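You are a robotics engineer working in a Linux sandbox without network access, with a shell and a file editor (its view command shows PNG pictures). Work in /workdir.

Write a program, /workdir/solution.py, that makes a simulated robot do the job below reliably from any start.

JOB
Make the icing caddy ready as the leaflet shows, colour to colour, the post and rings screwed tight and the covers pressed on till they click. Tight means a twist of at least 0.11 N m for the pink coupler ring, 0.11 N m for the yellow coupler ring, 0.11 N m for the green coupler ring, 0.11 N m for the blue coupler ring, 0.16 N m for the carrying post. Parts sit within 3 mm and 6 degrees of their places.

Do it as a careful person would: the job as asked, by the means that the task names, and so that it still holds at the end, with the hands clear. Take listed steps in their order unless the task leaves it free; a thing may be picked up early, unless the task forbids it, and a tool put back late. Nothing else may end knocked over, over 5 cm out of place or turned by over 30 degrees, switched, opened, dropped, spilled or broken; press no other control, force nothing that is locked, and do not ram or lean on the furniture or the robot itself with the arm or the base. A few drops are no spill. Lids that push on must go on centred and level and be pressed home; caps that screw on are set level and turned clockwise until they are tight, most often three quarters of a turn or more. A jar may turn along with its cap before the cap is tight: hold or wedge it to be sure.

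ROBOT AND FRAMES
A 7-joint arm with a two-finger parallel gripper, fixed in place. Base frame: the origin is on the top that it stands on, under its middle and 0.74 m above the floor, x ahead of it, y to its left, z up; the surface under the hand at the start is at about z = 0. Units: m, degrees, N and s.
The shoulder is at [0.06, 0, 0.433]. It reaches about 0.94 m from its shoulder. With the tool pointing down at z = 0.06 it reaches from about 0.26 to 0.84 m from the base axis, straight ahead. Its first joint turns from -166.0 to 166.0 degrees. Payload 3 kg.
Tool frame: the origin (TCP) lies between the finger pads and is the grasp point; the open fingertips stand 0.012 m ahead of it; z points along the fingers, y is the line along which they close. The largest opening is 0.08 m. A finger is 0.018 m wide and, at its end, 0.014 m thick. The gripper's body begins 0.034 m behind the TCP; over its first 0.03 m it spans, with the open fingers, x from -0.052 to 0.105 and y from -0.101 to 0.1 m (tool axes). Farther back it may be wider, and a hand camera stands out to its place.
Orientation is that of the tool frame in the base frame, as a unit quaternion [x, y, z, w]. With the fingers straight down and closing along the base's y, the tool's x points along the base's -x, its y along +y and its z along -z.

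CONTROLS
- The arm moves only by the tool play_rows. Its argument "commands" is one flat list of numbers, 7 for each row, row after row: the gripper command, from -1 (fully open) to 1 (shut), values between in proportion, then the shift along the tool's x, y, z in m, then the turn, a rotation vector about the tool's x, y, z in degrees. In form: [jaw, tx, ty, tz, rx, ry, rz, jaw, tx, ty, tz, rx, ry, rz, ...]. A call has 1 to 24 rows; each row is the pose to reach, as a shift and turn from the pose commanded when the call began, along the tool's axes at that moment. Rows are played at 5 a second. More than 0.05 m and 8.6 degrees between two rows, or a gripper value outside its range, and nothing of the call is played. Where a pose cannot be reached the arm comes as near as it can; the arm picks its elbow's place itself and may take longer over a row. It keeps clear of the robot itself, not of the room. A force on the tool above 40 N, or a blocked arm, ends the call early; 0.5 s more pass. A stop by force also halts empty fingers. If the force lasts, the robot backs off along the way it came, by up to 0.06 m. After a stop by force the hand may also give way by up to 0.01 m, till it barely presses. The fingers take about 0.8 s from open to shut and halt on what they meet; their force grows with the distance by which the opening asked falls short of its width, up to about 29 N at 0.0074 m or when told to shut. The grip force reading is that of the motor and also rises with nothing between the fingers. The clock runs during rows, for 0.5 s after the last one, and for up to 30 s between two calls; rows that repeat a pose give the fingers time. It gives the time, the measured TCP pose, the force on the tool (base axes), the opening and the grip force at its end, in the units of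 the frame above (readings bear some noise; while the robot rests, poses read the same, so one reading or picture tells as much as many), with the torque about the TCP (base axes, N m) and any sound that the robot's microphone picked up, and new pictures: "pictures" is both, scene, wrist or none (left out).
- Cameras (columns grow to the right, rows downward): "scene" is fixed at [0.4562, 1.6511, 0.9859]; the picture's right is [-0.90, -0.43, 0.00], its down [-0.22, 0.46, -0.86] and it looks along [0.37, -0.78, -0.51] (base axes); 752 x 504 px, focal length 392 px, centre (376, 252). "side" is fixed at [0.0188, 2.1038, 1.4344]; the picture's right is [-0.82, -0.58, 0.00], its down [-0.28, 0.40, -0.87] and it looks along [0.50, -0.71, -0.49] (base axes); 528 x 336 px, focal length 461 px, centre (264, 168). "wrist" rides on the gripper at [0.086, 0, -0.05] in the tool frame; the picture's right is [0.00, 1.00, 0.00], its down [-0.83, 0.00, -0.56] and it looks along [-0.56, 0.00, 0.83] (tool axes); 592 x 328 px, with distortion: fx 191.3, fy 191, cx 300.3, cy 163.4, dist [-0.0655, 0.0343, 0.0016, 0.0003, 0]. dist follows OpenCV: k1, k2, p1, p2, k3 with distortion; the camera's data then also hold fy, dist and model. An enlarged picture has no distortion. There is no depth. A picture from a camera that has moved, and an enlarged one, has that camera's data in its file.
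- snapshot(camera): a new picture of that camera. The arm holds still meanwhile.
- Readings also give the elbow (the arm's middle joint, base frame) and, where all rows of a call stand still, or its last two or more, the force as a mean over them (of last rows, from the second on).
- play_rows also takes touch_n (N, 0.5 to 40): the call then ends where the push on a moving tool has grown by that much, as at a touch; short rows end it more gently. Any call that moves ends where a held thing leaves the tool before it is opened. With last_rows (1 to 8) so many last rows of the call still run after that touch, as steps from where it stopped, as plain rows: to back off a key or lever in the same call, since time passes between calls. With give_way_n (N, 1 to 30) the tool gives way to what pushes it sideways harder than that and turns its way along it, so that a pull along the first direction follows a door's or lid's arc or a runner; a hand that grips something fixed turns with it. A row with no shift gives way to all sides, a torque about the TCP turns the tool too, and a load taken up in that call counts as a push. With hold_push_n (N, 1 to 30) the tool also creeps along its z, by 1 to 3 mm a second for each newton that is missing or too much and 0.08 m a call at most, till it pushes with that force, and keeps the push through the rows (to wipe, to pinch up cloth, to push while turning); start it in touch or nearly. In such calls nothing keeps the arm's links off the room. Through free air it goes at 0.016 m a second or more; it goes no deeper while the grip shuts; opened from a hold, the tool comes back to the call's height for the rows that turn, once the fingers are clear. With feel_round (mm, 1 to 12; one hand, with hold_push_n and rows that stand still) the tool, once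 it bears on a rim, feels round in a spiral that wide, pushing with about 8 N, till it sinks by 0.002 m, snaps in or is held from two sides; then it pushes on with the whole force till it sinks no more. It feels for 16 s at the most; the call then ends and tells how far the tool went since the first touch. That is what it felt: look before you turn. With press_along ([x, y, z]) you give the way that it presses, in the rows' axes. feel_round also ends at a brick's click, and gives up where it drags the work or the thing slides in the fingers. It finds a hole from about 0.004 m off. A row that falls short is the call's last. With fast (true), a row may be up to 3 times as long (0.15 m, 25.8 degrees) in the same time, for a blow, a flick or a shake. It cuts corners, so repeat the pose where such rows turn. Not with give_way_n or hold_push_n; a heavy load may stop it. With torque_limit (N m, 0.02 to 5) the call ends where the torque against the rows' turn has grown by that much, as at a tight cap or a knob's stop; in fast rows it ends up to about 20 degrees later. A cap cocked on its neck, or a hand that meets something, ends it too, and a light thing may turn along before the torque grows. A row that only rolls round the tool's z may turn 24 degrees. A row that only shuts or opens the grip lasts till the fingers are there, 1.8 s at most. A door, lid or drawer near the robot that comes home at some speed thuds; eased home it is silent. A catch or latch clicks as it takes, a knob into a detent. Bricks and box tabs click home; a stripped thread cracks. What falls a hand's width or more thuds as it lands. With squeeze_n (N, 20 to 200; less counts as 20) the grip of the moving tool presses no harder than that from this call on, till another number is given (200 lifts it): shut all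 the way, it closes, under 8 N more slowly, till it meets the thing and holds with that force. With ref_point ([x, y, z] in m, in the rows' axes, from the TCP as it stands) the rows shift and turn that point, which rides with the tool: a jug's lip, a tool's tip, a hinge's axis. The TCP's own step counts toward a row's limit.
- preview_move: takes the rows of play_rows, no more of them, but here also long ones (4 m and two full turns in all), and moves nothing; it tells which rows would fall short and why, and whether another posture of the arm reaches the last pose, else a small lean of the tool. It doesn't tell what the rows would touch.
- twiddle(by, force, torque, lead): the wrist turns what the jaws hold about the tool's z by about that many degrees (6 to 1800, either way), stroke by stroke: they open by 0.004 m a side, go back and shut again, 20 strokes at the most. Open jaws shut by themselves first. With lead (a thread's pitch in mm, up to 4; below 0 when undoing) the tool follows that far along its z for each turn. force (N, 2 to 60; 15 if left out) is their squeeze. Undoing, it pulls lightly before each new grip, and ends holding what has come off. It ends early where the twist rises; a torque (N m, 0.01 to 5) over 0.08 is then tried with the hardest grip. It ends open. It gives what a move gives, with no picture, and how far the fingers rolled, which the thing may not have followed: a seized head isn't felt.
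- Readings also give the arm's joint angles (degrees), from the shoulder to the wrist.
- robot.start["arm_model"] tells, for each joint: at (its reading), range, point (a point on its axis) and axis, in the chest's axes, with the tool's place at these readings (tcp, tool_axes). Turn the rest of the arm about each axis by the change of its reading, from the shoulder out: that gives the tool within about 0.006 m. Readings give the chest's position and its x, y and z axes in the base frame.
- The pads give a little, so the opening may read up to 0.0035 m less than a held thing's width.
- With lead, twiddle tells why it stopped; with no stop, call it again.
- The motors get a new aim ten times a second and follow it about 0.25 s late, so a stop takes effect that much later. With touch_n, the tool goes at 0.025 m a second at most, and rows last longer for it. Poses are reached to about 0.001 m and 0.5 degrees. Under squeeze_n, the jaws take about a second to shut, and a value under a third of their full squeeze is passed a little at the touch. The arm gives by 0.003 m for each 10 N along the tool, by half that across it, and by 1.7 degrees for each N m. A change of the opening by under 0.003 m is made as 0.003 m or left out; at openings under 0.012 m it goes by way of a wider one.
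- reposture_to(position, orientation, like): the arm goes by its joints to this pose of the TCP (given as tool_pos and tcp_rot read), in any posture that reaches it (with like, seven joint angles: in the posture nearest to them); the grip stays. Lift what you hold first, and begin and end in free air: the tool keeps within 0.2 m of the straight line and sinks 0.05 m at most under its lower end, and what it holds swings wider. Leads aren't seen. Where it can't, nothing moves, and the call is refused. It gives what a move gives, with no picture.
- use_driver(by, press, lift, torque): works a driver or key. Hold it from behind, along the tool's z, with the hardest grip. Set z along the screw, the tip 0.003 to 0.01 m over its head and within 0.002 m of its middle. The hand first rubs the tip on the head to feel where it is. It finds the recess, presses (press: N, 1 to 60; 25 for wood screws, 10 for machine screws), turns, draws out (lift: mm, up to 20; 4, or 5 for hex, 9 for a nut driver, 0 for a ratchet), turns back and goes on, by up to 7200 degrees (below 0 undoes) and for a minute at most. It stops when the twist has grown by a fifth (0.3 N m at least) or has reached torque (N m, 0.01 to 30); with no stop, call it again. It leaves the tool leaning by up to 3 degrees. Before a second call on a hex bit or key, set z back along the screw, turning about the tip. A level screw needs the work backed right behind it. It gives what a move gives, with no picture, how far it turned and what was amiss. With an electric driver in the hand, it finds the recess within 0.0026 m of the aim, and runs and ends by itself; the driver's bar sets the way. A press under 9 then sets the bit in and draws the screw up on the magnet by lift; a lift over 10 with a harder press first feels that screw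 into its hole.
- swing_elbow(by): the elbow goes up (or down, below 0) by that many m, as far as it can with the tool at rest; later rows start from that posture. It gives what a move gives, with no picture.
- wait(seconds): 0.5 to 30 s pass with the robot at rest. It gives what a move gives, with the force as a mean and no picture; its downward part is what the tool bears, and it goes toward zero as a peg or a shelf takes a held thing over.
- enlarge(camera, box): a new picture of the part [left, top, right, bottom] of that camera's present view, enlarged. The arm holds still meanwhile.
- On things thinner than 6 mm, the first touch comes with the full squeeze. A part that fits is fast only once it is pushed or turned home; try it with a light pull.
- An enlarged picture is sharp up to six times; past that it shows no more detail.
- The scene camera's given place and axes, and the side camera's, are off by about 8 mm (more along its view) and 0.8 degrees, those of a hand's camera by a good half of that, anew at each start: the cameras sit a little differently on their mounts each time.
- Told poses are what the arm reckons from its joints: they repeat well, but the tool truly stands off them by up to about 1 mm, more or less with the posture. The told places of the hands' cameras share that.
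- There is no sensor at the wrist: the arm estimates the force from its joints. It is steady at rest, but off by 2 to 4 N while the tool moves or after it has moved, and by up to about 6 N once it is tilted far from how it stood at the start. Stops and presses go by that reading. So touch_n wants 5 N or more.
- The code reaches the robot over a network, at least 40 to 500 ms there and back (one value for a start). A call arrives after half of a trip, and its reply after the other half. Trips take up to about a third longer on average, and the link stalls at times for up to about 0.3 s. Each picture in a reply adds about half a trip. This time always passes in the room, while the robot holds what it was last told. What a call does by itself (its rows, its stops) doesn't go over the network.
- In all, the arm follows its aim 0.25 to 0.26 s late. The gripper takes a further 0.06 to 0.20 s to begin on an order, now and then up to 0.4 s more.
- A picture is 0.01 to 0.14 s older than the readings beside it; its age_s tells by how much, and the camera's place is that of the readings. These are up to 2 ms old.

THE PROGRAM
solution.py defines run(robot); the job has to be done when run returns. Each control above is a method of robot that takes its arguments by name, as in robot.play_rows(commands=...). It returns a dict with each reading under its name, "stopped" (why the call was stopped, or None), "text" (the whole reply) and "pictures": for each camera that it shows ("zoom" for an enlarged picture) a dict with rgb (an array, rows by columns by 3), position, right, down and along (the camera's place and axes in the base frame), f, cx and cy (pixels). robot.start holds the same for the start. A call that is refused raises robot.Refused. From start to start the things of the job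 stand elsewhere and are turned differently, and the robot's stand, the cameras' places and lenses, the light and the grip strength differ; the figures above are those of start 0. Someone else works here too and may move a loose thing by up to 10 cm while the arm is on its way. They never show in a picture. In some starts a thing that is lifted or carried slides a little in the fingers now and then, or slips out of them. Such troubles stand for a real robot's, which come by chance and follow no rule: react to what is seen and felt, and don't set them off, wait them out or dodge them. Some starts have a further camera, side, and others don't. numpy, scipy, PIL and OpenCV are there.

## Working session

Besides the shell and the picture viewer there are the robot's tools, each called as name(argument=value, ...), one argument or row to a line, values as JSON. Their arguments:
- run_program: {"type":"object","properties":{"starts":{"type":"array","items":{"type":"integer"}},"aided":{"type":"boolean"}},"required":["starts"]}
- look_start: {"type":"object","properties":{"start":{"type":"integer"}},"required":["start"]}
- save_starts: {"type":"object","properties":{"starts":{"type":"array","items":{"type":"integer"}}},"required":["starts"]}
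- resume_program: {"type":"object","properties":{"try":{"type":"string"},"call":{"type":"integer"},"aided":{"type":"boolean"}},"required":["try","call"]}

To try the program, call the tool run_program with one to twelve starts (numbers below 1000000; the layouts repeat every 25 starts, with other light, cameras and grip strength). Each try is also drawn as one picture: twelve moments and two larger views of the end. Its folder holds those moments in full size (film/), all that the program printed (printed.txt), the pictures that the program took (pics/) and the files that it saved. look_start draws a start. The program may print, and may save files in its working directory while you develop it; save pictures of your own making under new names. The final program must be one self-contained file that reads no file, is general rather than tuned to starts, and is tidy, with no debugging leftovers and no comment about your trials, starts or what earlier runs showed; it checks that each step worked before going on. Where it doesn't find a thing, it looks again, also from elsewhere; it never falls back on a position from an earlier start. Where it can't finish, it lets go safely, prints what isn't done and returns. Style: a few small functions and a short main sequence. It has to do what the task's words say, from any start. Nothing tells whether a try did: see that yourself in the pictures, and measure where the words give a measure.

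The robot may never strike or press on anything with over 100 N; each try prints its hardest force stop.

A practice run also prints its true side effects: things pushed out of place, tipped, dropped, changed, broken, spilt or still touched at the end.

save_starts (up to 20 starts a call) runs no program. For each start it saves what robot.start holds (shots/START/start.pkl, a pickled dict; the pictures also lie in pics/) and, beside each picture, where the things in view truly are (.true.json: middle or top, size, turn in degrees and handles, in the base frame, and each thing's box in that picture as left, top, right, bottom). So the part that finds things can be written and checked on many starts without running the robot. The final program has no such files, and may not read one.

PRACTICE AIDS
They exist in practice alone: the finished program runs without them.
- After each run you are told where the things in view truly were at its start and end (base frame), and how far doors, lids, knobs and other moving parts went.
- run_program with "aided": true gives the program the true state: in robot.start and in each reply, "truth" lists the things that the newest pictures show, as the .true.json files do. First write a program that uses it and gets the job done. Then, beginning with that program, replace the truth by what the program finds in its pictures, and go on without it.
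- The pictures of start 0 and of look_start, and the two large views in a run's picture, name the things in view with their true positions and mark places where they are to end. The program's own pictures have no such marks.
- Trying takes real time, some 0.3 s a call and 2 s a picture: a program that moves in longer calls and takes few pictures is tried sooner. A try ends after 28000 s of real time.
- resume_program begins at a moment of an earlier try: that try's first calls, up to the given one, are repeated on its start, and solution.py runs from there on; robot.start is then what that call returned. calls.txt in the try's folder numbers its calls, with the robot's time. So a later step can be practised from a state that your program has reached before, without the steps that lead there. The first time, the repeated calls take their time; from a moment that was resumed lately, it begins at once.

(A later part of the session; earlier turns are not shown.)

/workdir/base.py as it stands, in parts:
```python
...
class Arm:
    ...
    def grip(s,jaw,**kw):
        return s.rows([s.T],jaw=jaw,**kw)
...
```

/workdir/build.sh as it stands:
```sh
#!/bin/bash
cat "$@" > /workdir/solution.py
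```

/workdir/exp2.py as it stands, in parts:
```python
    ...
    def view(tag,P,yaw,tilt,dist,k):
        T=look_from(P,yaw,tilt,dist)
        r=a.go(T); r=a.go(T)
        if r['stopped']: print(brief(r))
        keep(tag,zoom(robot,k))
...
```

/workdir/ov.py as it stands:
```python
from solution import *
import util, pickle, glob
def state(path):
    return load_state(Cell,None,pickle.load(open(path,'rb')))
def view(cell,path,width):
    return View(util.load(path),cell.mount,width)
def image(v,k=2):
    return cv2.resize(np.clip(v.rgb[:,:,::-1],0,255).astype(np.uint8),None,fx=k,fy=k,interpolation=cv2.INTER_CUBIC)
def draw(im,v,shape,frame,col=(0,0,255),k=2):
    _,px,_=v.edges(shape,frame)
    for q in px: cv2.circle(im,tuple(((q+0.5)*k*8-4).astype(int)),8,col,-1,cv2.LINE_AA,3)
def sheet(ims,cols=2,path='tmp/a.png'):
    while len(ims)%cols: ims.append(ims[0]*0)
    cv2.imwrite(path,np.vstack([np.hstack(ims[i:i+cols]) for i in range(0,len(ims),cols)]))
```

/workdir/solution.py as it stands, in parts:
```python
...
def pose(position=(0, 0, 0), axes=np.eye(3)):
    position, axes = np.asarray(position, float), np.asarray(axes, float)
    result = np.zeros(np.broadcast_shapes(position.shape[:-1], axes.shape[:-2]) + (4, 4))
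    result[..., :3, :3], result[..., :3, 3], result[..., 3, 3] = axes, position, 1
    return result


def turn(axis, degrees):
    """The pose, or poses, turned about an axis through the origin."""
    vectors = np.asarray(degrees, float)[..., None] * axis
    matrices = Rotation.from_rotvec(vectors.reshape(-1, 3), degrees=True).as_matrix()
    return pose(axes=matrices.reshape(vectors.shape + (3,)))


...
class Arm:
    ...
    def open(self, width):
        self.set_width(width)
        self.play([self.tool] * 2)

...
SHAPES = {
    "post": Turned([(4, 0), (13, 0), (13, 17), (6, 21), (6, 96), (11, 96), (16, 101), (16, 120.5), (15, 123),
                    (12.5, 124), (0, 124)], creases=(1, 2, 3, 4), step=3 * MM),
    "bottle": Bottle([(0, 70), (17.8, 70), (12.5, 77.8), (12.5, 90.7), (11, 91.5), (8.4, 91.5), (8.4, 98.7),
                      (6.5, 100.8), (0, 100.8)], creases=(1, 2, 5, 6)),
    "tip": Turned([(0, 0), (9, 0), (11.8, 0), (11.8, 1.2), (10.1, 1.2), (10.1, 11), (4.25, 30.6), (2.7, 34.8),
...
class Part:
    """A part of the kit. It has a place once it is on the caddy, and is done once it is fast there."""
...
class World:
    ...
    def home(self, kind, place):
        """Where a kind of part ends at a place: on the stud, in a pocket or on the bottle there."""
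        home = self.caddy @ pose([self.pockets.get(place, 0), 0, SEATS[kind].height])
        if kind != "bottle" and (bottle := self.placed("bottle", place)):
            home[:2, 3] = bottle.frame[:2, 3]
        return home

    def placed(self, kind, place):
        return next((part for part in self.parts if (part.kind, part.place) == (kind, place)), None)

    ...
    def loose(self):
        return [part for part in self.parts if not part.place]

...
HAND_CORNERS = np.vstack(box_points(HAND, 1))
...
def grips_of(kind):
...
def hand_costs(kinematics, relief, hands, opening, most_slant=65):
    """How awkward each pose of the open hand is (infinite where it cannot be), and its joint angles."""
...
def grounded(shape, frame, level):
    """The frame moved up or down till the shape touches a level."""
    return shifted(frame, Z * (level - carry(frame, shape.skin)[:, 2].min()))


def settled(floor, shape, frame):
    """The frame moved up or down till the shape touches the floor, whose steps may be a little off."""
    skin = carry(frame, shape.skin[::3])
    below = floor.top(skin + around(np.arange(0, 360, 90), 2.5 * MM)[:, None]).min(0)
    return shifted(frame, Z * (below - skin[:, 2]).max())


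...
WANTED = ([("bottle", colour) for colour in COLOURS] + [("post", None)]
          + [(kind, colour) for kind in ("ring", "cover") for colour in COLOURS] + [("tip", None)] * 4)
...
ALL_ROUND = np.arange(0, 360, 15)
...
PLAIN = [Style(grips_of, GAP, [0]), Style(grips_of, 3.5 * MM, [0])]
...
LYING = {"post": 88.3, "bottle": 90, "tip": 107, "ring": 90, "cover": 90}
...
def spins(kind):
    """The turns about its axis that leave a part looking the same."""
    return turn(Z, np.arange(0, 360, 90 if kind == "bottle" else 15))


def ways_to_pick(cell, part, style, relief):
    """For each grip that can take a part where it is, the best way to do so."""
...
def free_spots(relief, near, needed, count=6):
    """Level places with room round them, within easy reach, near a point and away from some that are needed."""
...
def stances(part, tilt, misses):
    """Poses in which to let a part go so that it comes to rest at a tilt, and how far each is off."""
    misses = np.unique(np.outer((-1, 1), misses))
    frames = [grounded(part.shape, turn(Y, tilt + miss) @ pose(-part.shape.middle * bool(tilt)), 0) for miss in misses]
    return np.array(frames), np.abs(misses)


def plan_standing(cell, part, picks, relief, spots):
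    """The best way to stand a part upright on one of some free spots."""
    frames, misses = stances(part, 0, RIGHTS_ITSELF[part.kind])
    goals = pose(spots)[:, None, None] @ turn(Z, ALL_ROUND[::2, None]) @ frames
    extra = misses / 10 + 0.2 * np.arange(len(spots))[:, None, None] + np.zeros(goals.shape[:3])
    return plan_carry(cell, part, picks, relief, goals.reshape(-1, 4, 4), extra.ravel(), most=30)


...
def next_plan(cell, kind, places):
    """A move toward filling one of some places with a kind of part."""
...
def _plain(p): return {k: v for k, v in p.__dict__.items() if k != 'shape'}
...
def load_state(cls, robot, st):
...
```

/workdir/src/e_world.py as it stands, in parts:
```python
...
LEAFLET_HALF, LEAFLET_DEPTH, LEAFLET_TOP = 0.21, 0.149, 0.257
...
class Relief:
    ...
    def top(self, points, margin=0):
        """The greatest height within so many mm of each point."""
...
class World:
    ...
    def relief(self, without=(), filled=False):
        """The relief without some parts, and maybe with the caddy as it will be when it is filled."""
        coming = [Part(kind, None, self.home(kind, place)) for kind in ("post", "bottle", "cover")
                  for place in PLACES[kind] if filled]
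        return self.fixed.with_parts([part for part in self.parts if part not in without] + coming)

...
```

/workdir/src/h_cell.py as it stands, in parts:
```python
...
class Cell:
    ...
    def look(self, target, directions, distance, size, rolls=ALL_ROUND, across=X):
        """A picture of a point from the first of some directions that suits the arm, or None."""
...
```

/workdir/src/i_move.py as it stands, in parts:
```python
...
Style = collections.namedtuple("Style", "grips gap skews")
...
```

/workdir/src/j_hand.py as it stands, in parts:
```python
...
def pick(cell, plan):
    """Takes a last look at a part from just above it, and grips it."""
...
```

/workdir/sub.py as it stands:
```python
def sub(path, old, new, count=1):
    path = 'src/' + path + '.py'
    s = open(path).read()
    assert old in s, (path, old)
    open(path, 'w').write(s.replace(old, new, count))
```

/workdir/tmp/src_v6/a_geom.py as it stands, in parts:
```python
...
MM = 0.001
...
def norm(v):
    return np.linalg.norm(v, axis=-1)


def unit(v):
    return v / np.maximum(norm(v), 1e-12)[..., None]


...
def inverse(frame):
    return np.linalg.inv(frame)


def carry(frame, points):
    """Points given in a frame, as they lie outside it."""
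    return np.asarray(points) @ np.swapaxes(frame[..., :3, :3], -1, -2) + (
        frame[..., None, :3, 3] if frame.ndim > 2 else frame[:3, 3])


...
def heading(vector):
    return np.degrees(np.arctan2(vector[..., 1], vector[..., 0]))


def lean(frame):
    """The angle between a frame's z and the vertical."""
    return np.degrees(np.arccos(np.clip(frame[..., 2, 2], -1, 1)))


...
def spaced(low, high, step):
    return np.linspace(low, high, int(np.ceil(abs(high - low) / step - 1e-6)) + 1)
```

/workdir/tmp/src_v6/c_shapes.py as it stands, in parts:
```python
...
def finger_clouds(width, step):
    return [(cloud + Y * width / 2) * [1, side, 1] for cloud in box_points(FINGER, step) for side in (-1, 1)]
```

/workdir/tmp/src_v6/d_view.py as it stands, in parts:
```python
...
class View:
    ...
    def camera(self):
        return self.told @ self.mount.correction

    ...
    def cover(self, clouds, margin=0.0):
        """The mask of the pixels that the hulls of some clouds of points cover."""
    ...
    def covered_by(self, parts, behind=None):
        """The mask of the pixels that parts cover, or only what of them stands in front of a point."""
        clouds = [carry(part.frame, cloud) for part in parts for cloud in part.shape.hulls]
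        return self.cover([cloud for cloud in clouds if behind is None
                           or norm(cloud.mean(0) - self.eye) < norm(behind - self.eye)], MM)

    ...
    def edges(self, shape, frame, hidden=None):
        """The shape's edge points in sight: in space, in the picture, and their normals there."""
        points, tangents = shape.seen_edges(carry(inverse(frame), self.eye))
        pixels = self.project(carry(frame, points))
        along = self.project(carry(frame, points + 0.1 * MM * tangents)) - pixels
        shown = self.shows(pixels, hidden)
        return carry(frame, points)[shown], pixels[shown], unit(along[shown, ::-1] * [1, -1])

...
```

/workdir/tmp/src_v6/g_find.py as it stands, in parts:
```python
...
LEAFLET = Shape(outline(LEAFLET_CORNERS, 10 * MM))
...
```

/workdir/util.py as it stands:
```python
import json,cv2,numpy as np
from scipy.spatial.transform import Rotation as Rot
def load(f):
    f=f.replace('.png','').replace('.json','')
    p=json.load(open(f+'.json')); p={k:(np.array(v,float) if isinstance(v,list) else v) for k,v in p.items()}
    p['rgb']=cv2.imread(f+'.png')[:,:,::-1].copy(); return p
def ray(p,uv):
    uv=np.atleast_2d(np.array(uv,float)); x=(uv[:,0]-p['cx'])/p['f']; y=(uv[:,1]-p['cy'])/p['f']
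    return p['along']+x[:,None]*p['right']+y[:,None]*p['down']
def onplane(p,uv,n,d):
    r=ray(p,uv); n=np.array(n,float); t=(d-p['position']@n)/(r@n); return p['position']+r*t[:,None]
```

```bash
cd /workdir && cat > tmp/ed.py <<'E'
import sys; sys.path.insert(0,'.')
from sub import sub
sub('j_hand','''    """The mask of the other parts that stand between the camera and a part."""
    others = [other for other in world.parts if other is not part and not (other.place and other.place == part.place)]
    return view.covered_by(others, part.middle)
''','''    """The mask of the other parts, and of the leaflet, where they stand between the camera and a part."""
    others = [other for other in world.parts if other is not part and not (other.place and other.place == part.place)]
    sides = carry(inverse(world.leaflet), np.array([view.eye, part.middle])) @ (0, -LEAFLET_TOP, LEAFLET_DEPTH)
    sheet = carry(world.leaflet, LEAFLET.edges[:, :3])
    sheet = sheet[(sheet - view.eye) @ view.camera[:3, 2] > 0.01]
    return view.covered_by(others, part.middle) | view.cover([sheet] if sides.prod() < 0 and len(sheet) else [])
''')
sub('j_hand','''    directions = [Z + slant * sign * axis for slant in (0.9, 0.6) for sign in (-1, 1)]
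    if view := cell.look(part.middle, directions, 0.22, 0.1, across=np.cross(axis, Z)):
''','''    directions = unit(np.array([Z + slant * sign * axis for slant in (0.9, 0.6, 0.35) for sign in (-1, 1)]))
    lines = part.middle + directions[:, None] * spaced(0.03, 0.22, 5 * MM)[:, None]
    hidden = (cell.world.relief([part]).top(lines, 9) > lines[..., 2]).any(1)
    if view := cell.look(part.middle, directions[hidden == hidden.min()], 0.22, 0.1, across=np.cross(axis, Z)):
''')
sub('j_hand','''        part.frame = plan.pick.hand @ plan.grip.inverse
''','''        part.frame, part.doubtful = plan.pick.hand @ plan.grip.inverse, part.kind in REVERSIBLE
''')
sub('e_world','''kind in ("ring", "cover")
''','''kind in REVERSIBLE
''')
sub('e_world','''PLACES = {kind''','''REVERSIBLE = ("ring", "cover")
PLACES = {kind''')
sub('f_plan','''if kind in ("ring", "cover")]''','''if kind in REVERSIBLE]''')
sub('i_move','''        exact = [(plan_standing, 4), (plan_laying, 5 if part.kind == "cover" else 9)]
''','''        laid = part.moves > 0 and 60 < lean(part.frame) < 120
        exact = [(plan_standing, 4), (plan_laying, (5 if part.kind == "cover" else 9) + 4 * laid)]
''')
E
python3 tmp/ed.py; ./build.sh src/[a-z]_*.py dev.py; grep "options tip" runs/028_start18/log.txt | cut -c1-120;  python3 t4.py runs/028_start18/state_0041.pkl
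```

```text
   236 options tip None 0.006 [np.float64(22.0), np.float64(36.5)]
   685 options tip pink 0.006 [np.float64(15.0), np.float64(25.2)]
   721 options tip pink 0.006 [np.float64(17.0), np.float64(14.9), np.float64(24.8)]
   748 options tip pink 0.006 [np.float64(18.8), np.float64(16.9), np.float64(26.8)]
   768 options tip pink 0.006 [np.float64(20.8), np.float64(18.9), np.float64(28.8)]
   788 options tip pink 0.006 [np.float64(13.3), np.float64(14.3), np.float64(24.5)]
   818 options tip pink 0.006 [np.float64(2.5)]
   864 options tip yellow 0.006 [np.float64(1.4)]
   897 options tip green 0.006 [np.float64(1.4)]
   934 options tip blue 0.006 [np.float64(23.0), np.float64(20.5), np.float64(30.8)]
   968 options tip blue 0.006 [np.float64(22.4), np.float64(22.5), np.float64(32.8)]
  1002 options tip blue 0.006 [np.float64(1.4)]
runs/028_start18/state_0041.pkl []
  green ring    r0.50 lean   0 -> None   cost  1.0 tilt    0 w 35/47 pick lean  0 put lean  0/  0 10.0s [ 0.  6.  0. 26.]
  tip           r0.39 lean 107 -> None   cost 13.0 tilt -105 w 20/32 pick lean 15 put lean  2/107 3.5s [-11.   9.  -2.   9.]
  post          r0.82 lean  88 -> None   cost  4.0 tilt   75 w 32/44 pick lean 13 put lean 13/ 88 7.8s [ 1. 37. 15.  5.]
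  tip           r0.82 lean 107 -> None   cost  6.0 tilt -120 w 20/32 pick lean 13 put lean 13/107 0.9s [ 0. 35. -0. 55.]
  tip           r0.50 lean 107 -> None   cost 10.9 tilt   67 w 20/32 pick lean 40 put lean 44/ 24 1.5s [-3. 36.  0. 79.]
  tip           r0.75 lean 107 -> None   cost  7.3 tilt   67 w 20/32 pick lean 40 put lean 44/ 24 1.7s [ 8. 24.  7. 27.]
  blue cover    r0.50 lean  90 -> None   cost  3.1 tilt  -90 w 28/40 pick lean  0 put lean  0/ 90 1.1s [ 0.  5.  0. 34.]
  pink cover    r0.73 lean  90 -> None   cost  2.3 tilt   82 w 28/40 pick lean  7 put lean  8/ 90 1.8s [-0. 54. -1. 31.]
  yellow cover  r0.63 lean  90 -> None   cost  2.3 tilt   82 w 28/40 pick lean  7 put lean  7/ 90 2.5s [ 0. 40. -1. 29.]
  all placed in 26 moves
```

```bash
cd /workdir && nproc; for n in 13:027 14:028 15:027 16:028 17:028 18:028; do s=${n%:*}; r=${n#*:}; cp $(ls runs/${r}_start$s/state_* | head -1) tmp/st$s.pkl; done; cat > tmp/x.py <<'E'
import sys; sys.path.insert(0,'.')
from ov import *
import collections
R=collections.defaultdict(list)
for i in range(1,19):
    c=state(f'tmp/st{i}.pkl'); w=c.world
    print(i,'robot',carry(inverse(w.board),np.zeros(3))[:2],'leaf',(inverse(w.board)@w.leaflet)[:2,3],'bearing %.0f'%heading(w.board[:3,3]),len(w.parts), 'post',[np.r_[carry(inverse(w.board),p.middle)[:2],norm(p.middle)] for p in w.parts if p.kind=='post'])
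    for p in w.parts: R[p.kind].append(np.r_[carry(inverse(w.board),p.middle)[:2],norm(p.middle),60<lean(p.frame)<120])
for k,v in R.items(): print(k,np.percentile(v,[0,5,95,100],axis=0).T[:3].ravel(),np.mean(v,0)[3])
E
python3 tmp/x.py
```

```text
2
1 robot [0.22 0.55] leaf [-0.01  0.17] bearing 24 17 post [array([-0.35, -0.09,  0.86])]
2 robot [0.21 0.55] leaf [0.09 0.16] bearing 24 17 post [array([-0.42, -0.09,  0.9 ])]
3 robot [-0.04  0.55] leaf [0.   0.18] bearing 49 17 post [array([-0.17, -0.13,  0.7 ])]
4 robot [-0.04  0.55] leaf [0.01 0.18] bearing 49 17 post [array([-0.29, -0.07,  0.67])]
5 robot [0.16 0.55] leaf [0.03 0.19] bearing -17 17 post [array([-0.41, -0.1 ,  0.87])]
6 robot [0.37 0.5 ] leaf [-0.    0.15] bearing 54 17 post [array([-0.24,  0.02,  0.78])]
7 robot [0.27 0.55] leaf [0.02 0.18] bearing 19 17 post [array([-0.16,  0.12,  0.61])]
8 robot [0.22 0.5 ] leaf [-0.05  0.18] bearing 22 17 post [array([-0.16,  0.08,  0.56])]
9 robot [0.22 0.55] leaf [0.08 0.15] bearing 24 17 post [array([-0.24, -0.13,  0.82])]
10 robot [-0.04  0.55] leaf [-0.02  0.17] bearing 49 17 post [array([-0.21,  0.02,  0.56])]
11 robot [0.37 0.35] leaf [-0.04  0.18] bearing 44 17 post [array([-0.41, -0.01,  0.86])]
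12 robot [0.22 0.5 ] leaf [0.   0.18] bearing 22 17 post [array([-0.31,  0.05,  0.69])]
13 robot [0.26 0.55] leaf [0.01 0.18] bearing 19 17 post [array([-0.16, -0.19,  0.85])]
14 robot [0.17 0.5 ] leaf [0.14 0.14] bearing 27 17 post [array([-0.5 ,  0.12,  0.77])]
15 robot [0.16 0.55] leaf [0.   0.16] bearing 28 17 post [array([-0.02, -0.19,  0.76])]
16 robot [0.32 0.45] leaf [0.02 0.15] bearing -35 17 post [array([-0.41, -0.03,  0.87])]
17 robot [-0.08  0.5 ] leaf [0.03 0.16] bearing 10 17 post [array([-0.19, -0.16,  0.67])]
18 robot [0.21 0.55] leaf [-0.05  0.17] bearing 69 17 post [array([-0.33, -0.06,  0.82])]
bottle [-0.51 -0.42 -0.12  0.   -0.18 -0.16  0.11  0.2   0.47  0.54  0.9   0.92] 0.08333333333333333
post [-0.5  -0.43 -0.14 -0.02 -0.19 -0.19  0.12  0.12  0.56  0.56  0.88  0.9 ] 1.0
ring [-0.06  0.    0.38  0.4  -0.2  -0.18  0.1   0.13  0.28  0.41  0.75  0.81] 0.0
cover [-0.13 -0.03  0.39  0.4  -0.23 -0.22  0.1   0.18  0.32  0.43  0.79  0.82] 1.0
tip [-0.4  -0.36  0.23  0.3  -0.24 -0.21  0.1   0.16  0.39  0.46  0.87  0.92] 0.08333333333333333
```

```bash
cd /workdir && cat > t11.py <<'E'
# random layouts, planner walk-through: t11.py SEED...  (stuck states go to tmp/rnd_SEED.pkl)
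import time,sys,pickle,solution,os
from solution import *
solution.dbg=lambda *a:None
RANGE={'bottle':(-.43,-.1,-.17,.1,.12),'post':(-.48,-.1,-.19,.12,1),'ring':(-.03,.4,-.19,.13,0.03),'cover':(-.1,.4,-.22,.15,1),'tip':(-.4,.3,-.22,.14,.12)}
def scatter(W,rng):
    W.parts=[]
    for kind,colour in WANTED:
        x0,x1,y0,y1,lying=RANGE[kind]; tilt=LYING[kind]*(rng.random()<lying); S=SHAPES[kind]; rel=W.relief()
        if kind=='bottle' and tilt: x0,y0,y1=-.52,-.2,.2
        while True:
            base=W.board@pose([rng.uniform(x0,x1),rng.uniform(y0,y1),0])@turn(Z,rng.uniform(0,360))
            frs=[settled(W.floor,S,base@turn(Y,tilt+d)@pose(-S.middle)) for d in (np.arange(-10,11) if kind=='post' else [0])]
            fr=min(frs,key=lambda f:carry(f,S.middle)[2]); sk=carry(fr,S.skin[::3]); tops=rel.top(sk,2)
            if norm(carry(fr,S.middle))<0.92 and tops.max()<.016 and (kind=='post' or np.ptp(rel.top(sk))<1e-3): break
        W.parts.append(Part(kind,colour,fr))
def dump(cell,st,name):
    st=dict(st,parts=[solution._plain(q) for q in cell.world.parts],blanks=[]); pickle.dump(st,open(name,'wb'))
for seed in map(int,sys.argv[1:]):
  st=pickle.load(open(f'tmp/st{1+seed%18}.pkl','rb')); cell=load_state(Cell,None,st); W=cell.world; W.blanks=[]
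  scatter(W,np.random.default_rng(seed)); dump(cell,st,f'tmp/rnd0_{seed}.pkl'); cell.find_missing=lambda:None; t=time.time(); rough=[]; worst=0; end='LOOP'
  for step in range(45):
    todo=[(k,[p for p in ps if not W.placed(k,p)]) for k,ps in PLACES.items()]; todo=[t for t in todo if t[1]]
    if not todo: end='ok'; break
    try: pl=next_plan(cell,*todo[0])
    except DeadEnd:
        W.parts+=W.blanks; end=f"STUCK {[(str(p),carry(inverse(W.board),p.middle)[:2],round(norm(p.middle),2),round(lean(p.frame))) for p in W.blanks]}"; break
    p=pl.part; g=pl.put.hand@pl.grip.inverse; worst=max(worst,pl.cost)
    if pl.grip.rough: rough.append(p.kind)
    if pl.place: p.place=pl.place; p.frame=W.home(p.kind,p.place); continue
    p.moves+=1; tilt=LYING[p.kind] if lean(g)>60 else 0
    across, anchor = np.cross(Z, g[:3, 2]) if tilt else g[:3, 1], p.shape.middle * bool(tilt)
    p.frame=grounded(p.shape,pose(carry(g, anchor)) @ turn(Z, heading(across) - 90) @ turn(Y, tilt) @ pose(-anchor),W.floor.top(carry(g,anchor)))
  if end!='ok': dump(cell,st,f'tmp/rnd_{seed}.pkl')
  print(seed,end,step,'rough',rough,'worst %.0f'%worst,'%.0fs'%(time.time()-t),flush=True)
E
export OMP_NUM_THREADS=1 OPENBLAS_NUM_THREADS=1; (python3 t11.py $(seq 0 17) > tmp/r1.txt 2>&1 &) ; (python3 t11.py $(seq 18 35) > tmp/r2.txt 2>&1 &) ; sleep 570; cat tmp/r1.txt tmp/r2.txt | cut -c1-200
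```

```text
0 STUCK [('tip', array([0.25, 0.13]), np.float64(0.42), 0), ('tip', array([0.29, 0.12]), np.float64(0.43), 0)] 10 rough [] worst 7 40s
1 ok 22 rough ['cover'] worst 14 31s
2 ok 24 rough ['tip'] worst 12 42s
3 ok 21 rough ['cover'] worst 8 30s
4 ok 22 rough ['cover'] worst 9 34s
5 ok 25 rough ['cover'] worst 15 75s
6 ok 21 rough [] worst 6 34s
7 ok 19 rough [] worst 7 21s
8 ok 22 rough [] worst 7 34s
9 ok 22 rough ['cover'] worst 8 36s
10 ok 27 rough ['cover'] worst 8 46s
11 ok 20 rough [] worst 8 34s
12 ok 22 rough ['cover', 'bottle'] worst 12 33s
13 ok 22 rough [] worst 8 37s
14 ok 21 rough [] worst 9 35s
18 ok 22 rough [] worst 6 40s
19 ok 23 rough ['cover', 'cover'] worst 11 46s
20 ok 18 rough [] worst 7 19s
21 ok 24 rough ['cover'] worst 10 48s
22 ok 22 rough [] worst 12 32s
23 ok 21 rough [] worst 10 40s
24 ok 23 rough ['cover'] worst 11 39s
25 LOOP 44 rough [] worst 13 84s
26 ok 23 rough ['cover'] worst 8 33s
27 ok 20 rough ['cover'] worst 15 29s
28 ok 23 rough [] worst 9 42s
29 ok 21 rough ['cover'] worst 11 31s
30 ok 23 rough ['cover'] worst 13 59s
```

```bash
cd /workdir && sleep 150; tail -n 3 tmp/r1.txt | cut -c1-200; tail -n 5 tmp/r2.txt | cut -c1-200; python3 why.py tmp/rnd_0.pkl tip | cut -c1-150; python3 t4.py tmp/rnd0_25.pkl | cut -c1-130 | head -14
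```

```text
14 ok 21 rough [] worst 9 35s
15 ok 21 rough [] worst 6 42s
16 ok 20 rough ['cover'] worst 7 40s
30 ok 23 rough ['cover'] worst 13 59s
31 ok 23 rough [] worst 9 36s
32 STUCK [('tip', array([-0.12, -0.07]), np.float64(0.68), 107)] 12 rough [] worst 8 33s
33 ok 25 rough [] worst 14 69s
34 ok 22 rough [] worst 8 40s
[0.274 0.321 0.017] 0.42260078625464936 [0. 0. 1.] leaflet [ 0.556 -0.054  0.     0.292  0.273 -0.     0.176  0.18   0.257  0.439 -0.147  0.257]
all grips_of 0.006 0.0202 corner 381 finger 0 body 0 reach 0 miss 0.000 headroom -1.000
all grips_of 0.0035 0.0202 corner 381 finger 0 body 0 reach 0 miss 0.000 headroom -1.000
all grips_of 0.01 0.0202 corner 1516 finger 0 body 0 reach 0 miss 0.000 headroom -1.000
all nips_of 0.0035 0.0202 corner 698 finger 0 body 0 reach 0 miss 0.000 headroom -1.000
all grips_of 0.016 0.0202 corner 3040 finger 0 body 0 reach 0 miss 0.000 headroom -1.000
alone grips_of 0.006 0.0202 corner 381 finger 82 body 81 reach 71 miss 0.000 headroom 0.122
alone grips_of 0.0035 0.0202 corner 381 finger 91 body 90 reach 80 miss 0.000 headroom 0.122
alone grips_of 0.01 0.0202 corner 1516 finger 231 body 230 reach 198 miss 0.000 headroom 0.122
alone nips_of 0.0035 0.0202 corner 698 finger 173 body 172 reach 156 miss 0.000 headroom 0.123
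alone grips_of 0.016 0.0202 corner 3040 finger 427 body 427 reach 360 miss 0.000 headroom 0.122
tmp/rnd0_25.pkl []
  yellow bottle r0.80 lean   0 -> None   cost  1.2 tilt    0 w 25/37 pick lean  0 put lean  0/  0 29.2s [-0. 45.  0. 23.]
  post          r0.90 lean  96 -> None   cost 13.4 tilt -112 w 12/24 pick lean 22 put lean 24/ 88 8.8s [ 0. 34. -1. 35.]
  tip           r0.44 lean   0 -> yellow cost  1.9 tilt    0 w 20/32 pick lean  0 put lean  0/  0 1.3s [-0. -4.  0. 19.]
  green cover   r0.59 lean  90 -> None   cost  6.2 tilt  -97 w 28/40 pick lean 17 put lean  8/ 90 2.5s [-18.   2.  -1.  27.]
  tip           r0.63 lean 107 -> None   cost  4.2 tilt -120 w 20/32 pick lean 13 put lean 13/107 1.6s [ 6. 14. -2. 27.]
  tip           r0.68 lean 107 -> None   cost  3.3 tilt -105 w 20/32 pick lean  2 put lean  2/107 1.7s [ 0. 29.  0. 29.]
  tip           r0.68 lean 107 -> None   cost  3.3 tilt -105 w 20/32 pick lean  2 put lean  2/107 1.6s [ 0. 29.  0. 29.]
  tip           r0.68 lean 107 -> None   cost  3.3 tilt -105 w 20/32 pick lean  2 put lean  2/107 1.6s [ 0. 29.  0. 29.]
  tip           r0.68 lean 107 -> None   cost  3.3 tilt -105 w 20/32 pick lean  2 put lean  2/107 1.6s [ 0. 29.  0. 29.]
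  tip           r0.68 lean 107 -> None   cost  3.3 tilt -105 w 20/32 pick lean  2 put lean  2/107 1.7s [ 0. 29.  0. 29.]
  tip           r0.68 lean 107 -> None   cost  3.3 tilt -105 w 20/32 pick lean  2 put lean  2/107 1.8s [ 0. 29.  0. 29.]
  tip           r0.68 lean 107 -> None   cost  3.3 tilt -105 w 20/32 pick lean  2 put lean  2/107 1.7s [ 0. 29.  0. 29.]
  tip           r0.68 lean 107 -> None   cost  3.3 tilt -105 w 20/32 pick lean  2 put lean  2/107 1.6s [ 0. 29.  0. 29.]
```

```bash
cd /workdir && cat > tmp/x.py <<'E'
import sys; sys.path.insert(0,'.')
from ov import *
import solution
solution.dbg=print
c=state('tmp/rnd_25.pkl'); w=c.world; B=inverse(w.board)
for p in w.loose(): print(p,carry(B,p.middle),p.moves,round(lean(p.frame)))
p=max(w.loose(),key=lambda p:p.moves)
picks=ways_to_pick(c,p,PLAIN[0],w.relief()); print(sorted((round(h.cost,1),int(g.tilt)) for g,h in picks.items() if 0<g.tilt<90)[:8])
rel=w.relief([p],filled=True); print([carry(B,s) for s in free_spots(rel,p.middle,())])
def top(f,name):
    w=state(f).world; h=w.relief().heights[100:750,300:1500]; im=cv2.applyColorMap((np.sqrt(np.clip(h/0.12,0,1))*255).astype(np.uint8),cv2.COLORMAP_VIRIDIS)[::-1]
    return cv2.resize(im,None,fx=.65,fy=.65,interpolation=cv2.INTER_AREA)
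sheet([top(f'tmp/rnd_{s}.pkl',s) for s in (0,25,32)])
E
python3 tmp/x.py; python3 why.py tmp/rnd_32.pkl tip | cut -c1-150 | head -6
```

```text
pink ring [ 0.3  -0.    0.02] 0 0
yellow ring [ 0.1  -0.13  0.02] 0 0
green ring [ 0.36 -0.13  0.02] 0 0
blue ring [ 0.23 -0.12  0.02] 0 0
pink cover [0.32 0.04 0.03] 0 90
yellow cover [ 0.35 -0.04  0.03] 0 90
green cover [-0.3   0.03  0.03] 1 90
blue cover [0.36 0.01 0.03] 0 90
tip [ 0.51 -0.11  0.01] 34 107
[(np.float64(3.1), 82), (np.float64(3.3), 75), (np.float64(4.7), 67)]
[array([ 0.51, -0.11,  0.  ]), array([ 0.51, -0.02,  0.  ]), array([0.51, 0.06, 0.  ]), array([-0.33, -0.11,  0.01]), array([ 0.3 , -0.08,  0.01]), array([-0.23, -0.14,  0.01])]
[0.636 0.236 0.022] 0.6789164678008727 [-0.569  0.769 -0.292] leaflet [ 0.532  0.006  0.     0.245  0.313 -0.     0.136  0.211  0.257  0.423 -0.095  0
all grips_of 0.006 0.0202 corner 52 finger 0 body 0 reach 0 miss 0.000 headroom -1.000
all grips_of 0.0035 0.0202 corner 52 finger 0 body 0 reach 0 miss 0.000 headroom -1.000
all grips_of 0.01 0.0202 corner 72 finger 0 body 0 reach 0 miss 0.000 headroom -1.000
all nips_of 0.0035 0.0202 corner 98 finger 0 body 0 reach 0 miss 0.000 headroom -1.000
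all grips_of 0.016 0.0202 corner 253 finger 0 body 0 reach 0 miss 0.000 headroom -1.000
```

View /workdir/tmp/a.png

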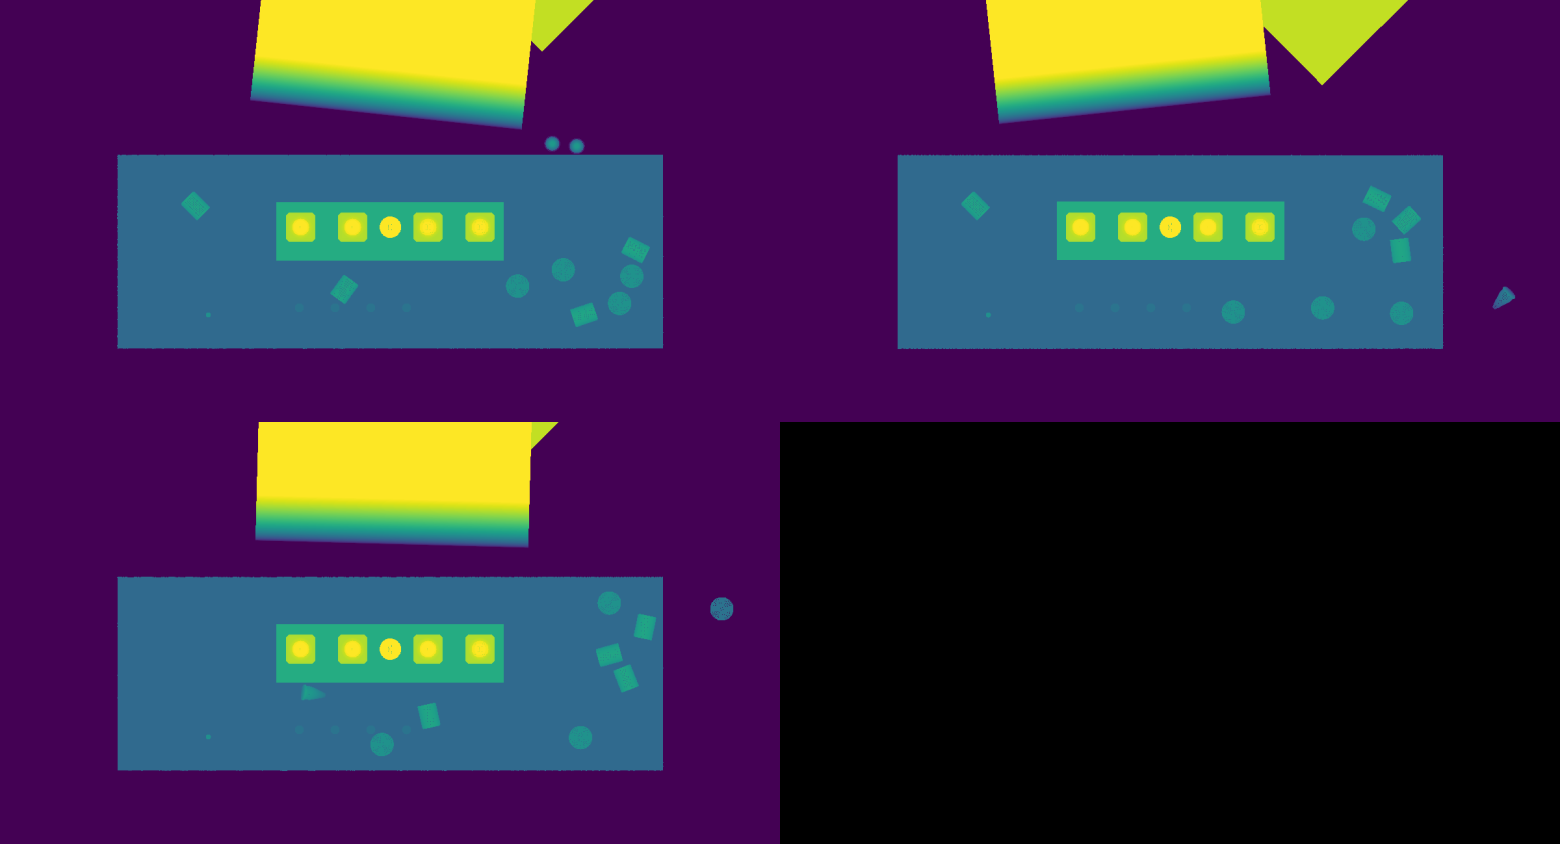

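```bash
cd /workdir && cat > tmp/x.py <<'E'
import sys; sys.path.insert(0,'.')
from ov import *
import solution
solution.dbg=print
c=state('tmp/rnd_25.pkl'); w=c.world; B=inverse(w.board); K=c.arm.kinematics
p=max(w.loose(),key=lambda p:p.moves)
rel=w.relief([p],filled=True); spots=np.array(list(free_spots(rel,p.middle,())))
F=np.vstack(finger_clouds(0.032,3*MM))
frames,misses=stances(p,0,(0,12,24,30))
picks=ways_to_pick(c,p,PLAIN[0],w.relief())
for g in grips_of('tip'):
    if 50<g.tilt<85:
        H=p.frame@spins('tip')@g.frame; lo=lambda H,C:carry(H,C)[...,2].min(-1)*1e3
        i=lo(H,F).argmax(); P=frames@g.frame
        goals=(pose(spots)[:, None, None] @ turn(Z, ALL_ROUND[::2, None]) @ frames[1:-1]).reshape(-1,4,4)
        cs,_=hand_costs(K,rel,goals@g.frame,0.032)
        print(g.tilt,g.frame[:3,3]*1e3,'pick f%.1f b%.1f'%(lo(H,F)[i],lo(H,HAND_CORNERS)[i]),g in picks,'put f',lo(P,F)[:3],'b',lo(P,HAND_CORNERS)[:3],'%.1f'%cs.min())
print(misses, plan_standing(c,p,picks,rel,spots) is None, len(picks))
E
python3 tmp/x.py; grep -n "tip" src/c_shapes.py
```

```text
52.5 [-2.38  0.   18.03] pick f-4.3 b-6.4 False put f [9.83 8.74 6.3 ] b [-78.92 -69.61 -48.82] 0.4
52.5 [-2.38  0.   21.03] pick f-5.2 b-7.3 False put f [12.42 11.48  9.23] b [-76.32 -66.87 -45.88] 0.4
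52.5 [-4.76  0.   18.35] pick f-2.1 b-4.2 False put f [8.92 8.07 6.12] b [-79.82 -70.28 -48.99] 0.4
52.5 [-7.14  0.   17.18] pick f0.5 b-1.6 False put f [6.71 6.03 4.48] b [-82.03 -72.32 -50.63] 0.4
60.0 [-2.6  0.  17.7] pick f-4.4 b2.9 False put f [8.92 9.7  6.96] b [-89.43 -81.49 -63.03] 0.6
60.0 [-5.2  0.  17.7] pick f-2.0 b5.4 False put f [7.63 8.65 6.42] b [-90.73 -82.55 -63.57] 0.6
60.0 [-7.79  0.   17.7 ] pick f0.5 b7.9 False put f [6.33 7.59 5.88] b [-92.03 -83.6  -64.11] 0.6
67.5 [-2.77  0.   15.85] pick f-4.0 b12.8 False put f [2.89 6.26 6.34] b [-99.37 -93.01 -77.32] inf
67.5 [-5.54  0.   17.  ] pick f-1.6 b15.1 False put f [2.5  6.18 6.89] b [-99.76 -93.09 -76.77] inf
67.5 [-8.31  0.   16.64] pick f1.1 b17.9 True put f [0.81 4.73 5.97] b [-101.45  -94.54  -77.69] inf
75.0 [-2.9   0.   13.98] pick f-3.3 b22.6 False put f [-2.88  0.2   5.37] b [-107.29 -102.63  -90.  ] inf
75.0 [-5.8   0.   14.75] pick f-0.7 b25.2 False put f [-3.65 -0.27  5.53] b [-108.07 -103.1   -89.84] inf
75.0 [-8.69  0.   15.53] pick f1.8 b27.7 True put f [-4.43 -0.74  5.69] b [-108.84 -103.57  -89.69] inf
82.5 [-2.97  0.   13.59] pick f-2.8 b31.8 False put f [-7.   -4.2   1.49] b [-111.78 -108.83  -99.41] inf
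82.5 [-5.95  0.   13.98] pick f-0.0 b34.5 False put f [-8.14 -5.05  1.26] b [-112.93 -109.69  -99.65] inf
82.5 [-8.92  0.   14.37] pick f2.7 b37.2 True put f [-9.29 -5.91  1.02] b [-114.08 -110.54  -99.88] inf
[30 24 12  0 12 24 30] True 33
141:    "tip": Turned([(0, 0), (9, 0), (11.8, 0), (11.8, 1.2), (10.1, 1.2), (10.1, 11), (4.25, 30.6), (2.7, 34.8),
```

```bash
cd /workdir && cat > tmp/ed.py <<'E'
import sys; sys.path.insert(0,'.')
from sub import sub
sub('f_plan','(2, 3, 4), 0.6 * MM)','(2, 3, 4), 0.3 * MM)')
sub('i_move','"tip": (0, 12, 24)','"tip": (0, 12, 24, 30)')
sub('i_move','''[-72, -60, -48, -36, 36, 48, 60, 72])]''','''[-72, -60, -48, -36, 36, 48, 60, 72]),
           Style(grips_of, 20 * MM, [-90, -81, 81, 90])]''')
E
python3 tmp/ed.py; ./build.sh src/[a-z]_*.py dev.py; export OMP_NUM_THREADS=1 OPENBLAS_NUM_THREADS=1; (python3 t4.py tmp/rnd0_25.pkl | grep "tip\|all\|STU" | cut -c1-130 > tmp/r1.txt &) ; python3 t4.py tmp/rnd0_32.pkl tmp/st18.pkl | grep "tip\|all\|STU" | cut -c1-130; cat tmp/r1.txt
```

```text
  tip           r0.68 lean 107 -> None   cost 13.1 tilt   90 w 56/60 pick lean 17 put lean 17/107 6.0s [-0. 50.  3. 27.]
  tip           r0.62 lean 107 -> None   cost  3.4 tilt  -97 w 20/32 pick lean 10 put lean 10/107 1.5s [ 1. 29.  1. 32.]
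  tip           r0.68 lean 107 -> None   cost  8.9 tilt  -82 w 20/32 pick lean 24 put lean 52/ 30 1.6s [ 0. 71. -1. 59.]
  all placed in 24 moves
  tip           r0.39 lean 107 -> None   cost 13.0 tilt -105 w 20/32 pick lean 15 put lean  2/107 3.8s [-11.   9.  -2.   9.]
  tip           r0.82 lean 107 -> None   cost  5.7 tilt -120 w 20/32 pick lean 13 put lean 13/107 1.0s [ 0. 35. -0. 55.]
  tip           r0.50 lean 107 -> pink   cost  7.7 tilt   60 w 20/32 pick lean 47 put lean 60/  0 1.5s [-2. 45.  1. 54.]
  tip           r0.75 lean 107 -> yellow cost  7.8 tilt   52 w 20/32 pick lean 54 put lean 53/  0 1.9s [  8.  36.  -0. 115.]
  all placed in 24 moves
  tip           r0.44 lean   0 -> yellow cost  1.9 tilt    0 w 20/32 pick lean  0 put lean  0/  0 1.1s [-0. -4.  0. 19.]
  tip           r0.63 lean 107 -> None   cost  3.9 tilt -120 w 20/32 pick lean 13 put lean 13/107 1.6s [ 7. 13. -2. 27.]
  tip           r0.68 lean 107 -> None   cost  8.2 tilt  -82 w 20/32 pick lean 24 put lean 52/ 30 1.8s [ 1. 47. -1. 56.]
  all placed in 22 moves
```

```bash
cd /workdir; cp -r src tmp/src_v7
```

```text
(no output)
```

run_program(
  starts=[16,19,20,21],
)

```text
start 16: the program ran to its end; ended at 1352 s after 585 calls; force stops 1, the hardest at 40 N; side effects: none; picture: runs/029_start16/film.png
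truly, at the start (base frame, m): pink icing bottle middle [0.503, -0.647, 0.065], turned 60.0 degrees; star piping tip middle [0.686, -0.382, 0.008], turned -35.0 degrees; yellow icing bottle middle [0.379, -0.613, 0.065], turned 179.0 degrees; star piping tip middle [0.361, -0.388, 0.032], turned -81.0 degrees; green icing bottle middle [0.57, -0.517, 0.065], turned 143.0 degrees; star piping tip middle [0.455, -0.095, 0.032], turned -141.0 degrees; blue icing bottle middle [0.402, -0.711, 0.065], turned 20.0 degrees; star piping tip middle [0.619, -0.016, 0.032], turned -23.0 degrees; pink coupler ring middle [0.533, -0.371, 0.023], turned 79.0 degrees; pink tip cover middle [0.501, 0.028, 0.028], turned -117.0 degrees; yellow coupler ring middle [0.567, -0.11, 0.023], turned -20.0 degrees; yellow tip cover middle [0.369, -0.287, 0.028], turned -130.0 degrees; green coupler ring middle [0.6, -0.25, 0.023], turned -77.0 degrees; green tip cover middle [0.412, 0.051, 0.028], turned -94.0 degrees; blue coupler ring middle [0.628, -0.122, 0.023], turned 13.0 degrees; blue tip cover middle [0.529, -0.041, 0.028], turned -155.0 degrees
truly, at the end (base frame, m): pink icing bottle middle [0.448, -0.455, 0.075], turned 180.0 degrees; star piping tip middle [0.448, -0.455, 0.134], turned -97.0 degrees; yellow icing bottle middle [0.448, -0.375, 0.075], turned 0.0 degrees; star piping tip middle [0.448, -0.375, 0.134], turned 22.0 degrees; green icing bottle middle [0.449, -0.258, 0.075], turned -92.0 degrees; star piping tip middle [0.449, -0.258, 0.134], turned -122.0 degrees; blue icing bottle middle [0.449, -0.178, 0.075], turned 179.0 degrees; star piping tip middle [0.449, -0.178, 0.134], turned -151.0 degrees; pink coupler ring middle [0.448, -0.455, 0.113], turned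 -23.0 degrees; pink tip cover middle [0.448, -0.455, 0.139], turned -73.0 degrees; yellow coupler ring middle [0.448, -0.375, 0.113], turned -78.0 degrees; yellow tip cover middle [0.448, -0.375, 0.139], turned -147.0 degrees; green coupler ring middle [0.449, -0.258, 0.113], turned 116.0 degrees; green tip cover middle [0.449, -0.258, 0.139], turned -5.0 degrees; blue coupler ring middle [0.449, -0.178, 0.113], turned -126.0 degrees; blue tip cover middle [0.449, -0.178, 0.139], turned -43.0 degrees
The caddy is ready.

start 19: the program ran to its end; ended at 2580 s after 1053 calls; force stops 0; side effects: icing cover pink on the floor; picture: runs/029_start19/film.png
truly, at the start (base frame, m): pink icing bottle middle [0.66, 0.213, 0.065], turned -131.0 degrees; star piping tip middle [0.607, 0.23, 0.032], turned -140.0 degrees; yellow icing bottle middle [0.467, 0.486, 0.065], turned -33.0 degrees; star piping tip middle [0.636, 0.315, 0.032], turned -51.0 degrees; green icing bottle middle [0.484, 0.267, 0.065], turned -131.0 degrees; star piping tip middle [0.302, 0.665, 0.032], turned 160.0 degrees; blue icing bottle middle [0.593, 0.126, 0.065], turned 18.0 degrees; star piping tip middle [0.56, 0.396, 0.032], turned -107.0 degrees; pink coupler ring middle [0.067, 0.699, 0.023], turned 133.0 degrees; pink tip cover middle [0.262, 0.706, 0.028], turned -80.0 degrees; yellow coupler ring middle [0.002, 0.516, 0.018], turned -49.0 degrees; yellow tip cover middle [0.178, 0.403, 0.028], turned -157.0 degrees; green coupler ring middle [0.385, 0.537, 0.023], turned 164.0 degrees; green tip cover middle [0.13, 0.688, 0.028], turned -4.0 degrees; blue coupler ring middle [0.181, 0.774, 0.023], turned 95.0 degrees; blue tip cover middle [0.025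, 0.655, 0.028], turned 103.0 degrees
truly, at the end (base frame, m): pink icing bottle middle [0.39, 0.315, 0.075], turned -45.0 degrees; yellow icing bottle middle [0.333, 0.373, 0.075], turned -45.0 degrees; green icing bottle middle [0.251, 0.455, 0.075], turned -45.0 degrees; star piping tip middle [0.39, 0.315, 0.134], turned 144.0 degrees; blue icing bottle middle [0.195, 0.512, 0.075], turned 135.0 degrees; pink coupler ring middle [0.39, 0.315, 0.113], turned -88.0 degrees; pink tip cover middle [0.293, 0.861, -0.726], turned -106.0 degrees; yellow coupler ring middle [0.333, 0.373, 0.113], turned 163.0 degrees; yellow tip cover middle [0.333, 0.373, 0.139], turned 28.0 degrees; green coupler ring middle [0.251, 0.455, 0.113], turned 113.0 degrees; green tip cover middle [0.251, 0.455, 0.139], turned 92.0 degrees; blue coupler ring middle [0.195, 0.512, 0.113], turned -15.0 degrees; blue tip cover middle [0.195, 0.512, 0.139], turned 102.0 degrees; carrying post middle [0.292, 0.413, 0.11], turned 40.0 degrees
Trouble: the arm was stopped on its way (stopped in row 23: the held thing left the tool; the commanded pose is now the measured one)
Trouble: the arm was stopped on its way (stopped in row 4: the held thing left the tool; the commanded pose is now the measured one)
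Trouble: the tip is no longer where it was
Trouble: things lie otherwise than was planned for
Trouble: the arm was stopped on its way (stopped in row 5: the held thing left the tool; the commanded pose is now the measured one)
Trouble: the pink cover is no longer where it was
Trouble: no cover was found that the hand can take
Trouble: no cover was found that the hand can take
Trouble: no cover was found that the hand can take
Trouble: no cover was found that the hand can take
Not done: cover (pink)

start 20: the program ran to its end; ended at 1607 s after 582 calls; force stops 1, the hardest at 40 N; side effects: none; picture: runs/029_start20/film.png
truly, at the start (base frame, m): pink icing bottle middle [0.677, -0.205, 0.065], turned 110.0 degrees; star piping tip middle [0.497, -0.092, 0.032], turned -41.0 degrees; yellow icing bottle middle [0.66, -0.379, 0.022], turned 11.0 degrees; star piping tip middle [0.73, -0.17, 0.032], turned -100.0 degrees; green icing bottle middle [0.479, -0.37, 0.022], turned 126.0 degrees; star piping tip middle [0.655, -0.099, 0.032], turned -13.0 degrees; blue icing bottle middle [0.467, 0.177, 0.065], turned -9.0 degrees; pink coupler ring middle [0.436, 0.43, 0.023], turned -95.0 degrees; pink tip cover middle [0.468, 0.241, 0.028], turned -142.0 degrees; yellow coupler ring middle [0.553, 0.442, 0.023], turned 86.0 degrees; yellow tip cover middle [0.665, 0.29, 0.028], turned -96.0 degrees; green coupler ring middle [0.52, 0.521, 0.023], turned -119.0 degrees; green tip cover middle [0.723, 0.223, 0.028], turned 144.0 degrees; blue coupler ring middle [0.728, 0.367, 0.023], turned 124.0 degrees; blue tip cover middle [0.696, 0.531, 0.028], turned 159.0 degrees; carrying post middle [0.735, 0.011, 0.022], turned -26.0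 degrees
truly, at the end (base frame, m): pink icing bottle middle [0.549, -0.004, 0.075], turned 180.0 degrees; yellow icing bottle middle [0.55, 0.077, 0.075], turned 0.0 degrees; green icing bottle middle [0.55, 0.193, 0.075], turned -90.0 degrees; blue icing bottle middle [0.55, 0.272, 0.075], turned 90.0 degrees; pink coupler ring middle [0.549, -0.004, 0.113], turned 81.0 degrees; pink tip cover middle [0.549, -0.004, 0.139], turned -72.0 degrees; yellow coupler ring middle [0.55, 0.077, 0.113], turned 171.0 degrees; yellow tip cover middle [0.55, 0.077, 0.139], turned 12.0 degrees; green coupler ring middle [0.55, 0.193, 0.113], turned 152.0 degrees; green tip cover middle [0.55, 0.193, 0.139], turned 53.0 degrees; blue coupler ring middle [0.55, 0.272, 0.113], turned -145.0 degrees; blue tip cover middle [0.55, 0.272, 0.139], turned 18.0 degrees; carrying post middle [0.549, 0.135, 0.11], turned -81.0 degrees; icing caddy middle [0.555, 0.135, 0.038], turned 90.0 degrees; icing caddy leaflet middle [0.287, 0.133, 0.133], turned 81.0 degrees; icing work board middle [0.585, 0.135, 0.013], turned 90.0 degrees
Trouble: the arm was stopped on its way (stopped in row 7: the held thing left the tool; the commanded pose is now the measured one)
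The caddy is ready.

start 21: the program ran to its end; ended at 1455 s after 582 calls; force stops 0; side effects: none; picture: runs/029_start21/film.png
truly, at the start (base frame, m): pink icing bottle middle [0.846, 0.115, 0.065], turned -108.0 degrees; star piping tip middle [0.706, 0.233, 0.032], turned 115.0 degrees; yellow icing bottle middle [0.743, 0.081, 0.065], turned 43.0 degrees; star piping tip middle [0.634, 0.252, 0.032], turned 134.0 degrees; green icing bottle middle [0.788, 0.03, 0.065], turned 67.0 degrees; star piping tip middle [0.437, 0.187, 0.032], turned -58.0 degrees; blue icing bottle middle [0.728, -0.073, 0.065], turned -144.0 degrees; star piping tip middle [0.561, 0.436, 0.032], turned -44.0 degrees; pink coupler ring middle [0.41, 0.646, 0.017], turned -98.0 degrees; pink tip cover middle [0.337, 0.323, 0.028], turned -31.0 degrees; yellow coupler ring middle [0.496, 0.451, 0.023], turned -35.0 degrees; yellow tip cover middle [0.386, 0.29, 0.028], turned -64.0 degrees; green coupler ring middle [0.209, 0.477, 0.023], turned -84.0 degrees; green tip cover middle [0.287, 0.479, 0.028], turned -54.0 degrees; blue coupler ring middle [0.27, 0.568, 0.023], turned -74.0 degrees; blue tip cover middle [0.404, 0.522, 0.028], turned -95.0 degrees
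truly, at the end (base frame, m): pink icing bottle middle [0.602, 0.173, 0.075], turned -45.0 degrees; yellow icing bottle middle [0.546, 0.229, 0.075], turned -45.0 degrees; green icing bottle middle [0.464, 0.312, 0.075], turned -135.0 degrees; blue icing bottle middle [0.407, 0.369, 0.075], turned -46.0 degrees; pink coupler ring middle [0.602, 0.173, 0.113], turned 1.0 degrees; pink tip cover middle [0.602, 0.173, 0.139], turned 13.0 degrees; yellow coupler ring middle [0.546, 0.229, 0.113], turned 99.0 degrees; yellow tip cover middle [0.546, 0.229, 0.139], turned -57.0 degrees; green coupler ring middle [0.464, 0.312, 0.113], turned -119.0 degrees; green tip cover middle [0.464, 0.312, 0.139], turned 87.0 degrees; blue coupler ring middle [0.407, 0.369, 0.113], turned 57.0 degrees; blue tip cover middle [0.407, 0.369, 0.139], turned 64.0 degrees; carrying post middle [0.504, 0.271, 0.11], turned 162.0 degrees; icing caddy middle [0.509, 0.275, 0.038], turned 135.0 degrees; icing caddy leaflet middle [0.334, 0.056, 0.133], turned 124.0 degrees; icing work board middle [0.53, 0.297, 0.013], turned 135.0 degrees
Trouble: the arm was stopped on its way (stopped in row 24: the held thing left the tool; the commanded pose is now the measured one)
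Trouble: the green ring is no longer where it was
Trouble: things lie otherwise than was planned for
The caddy is ready.
```

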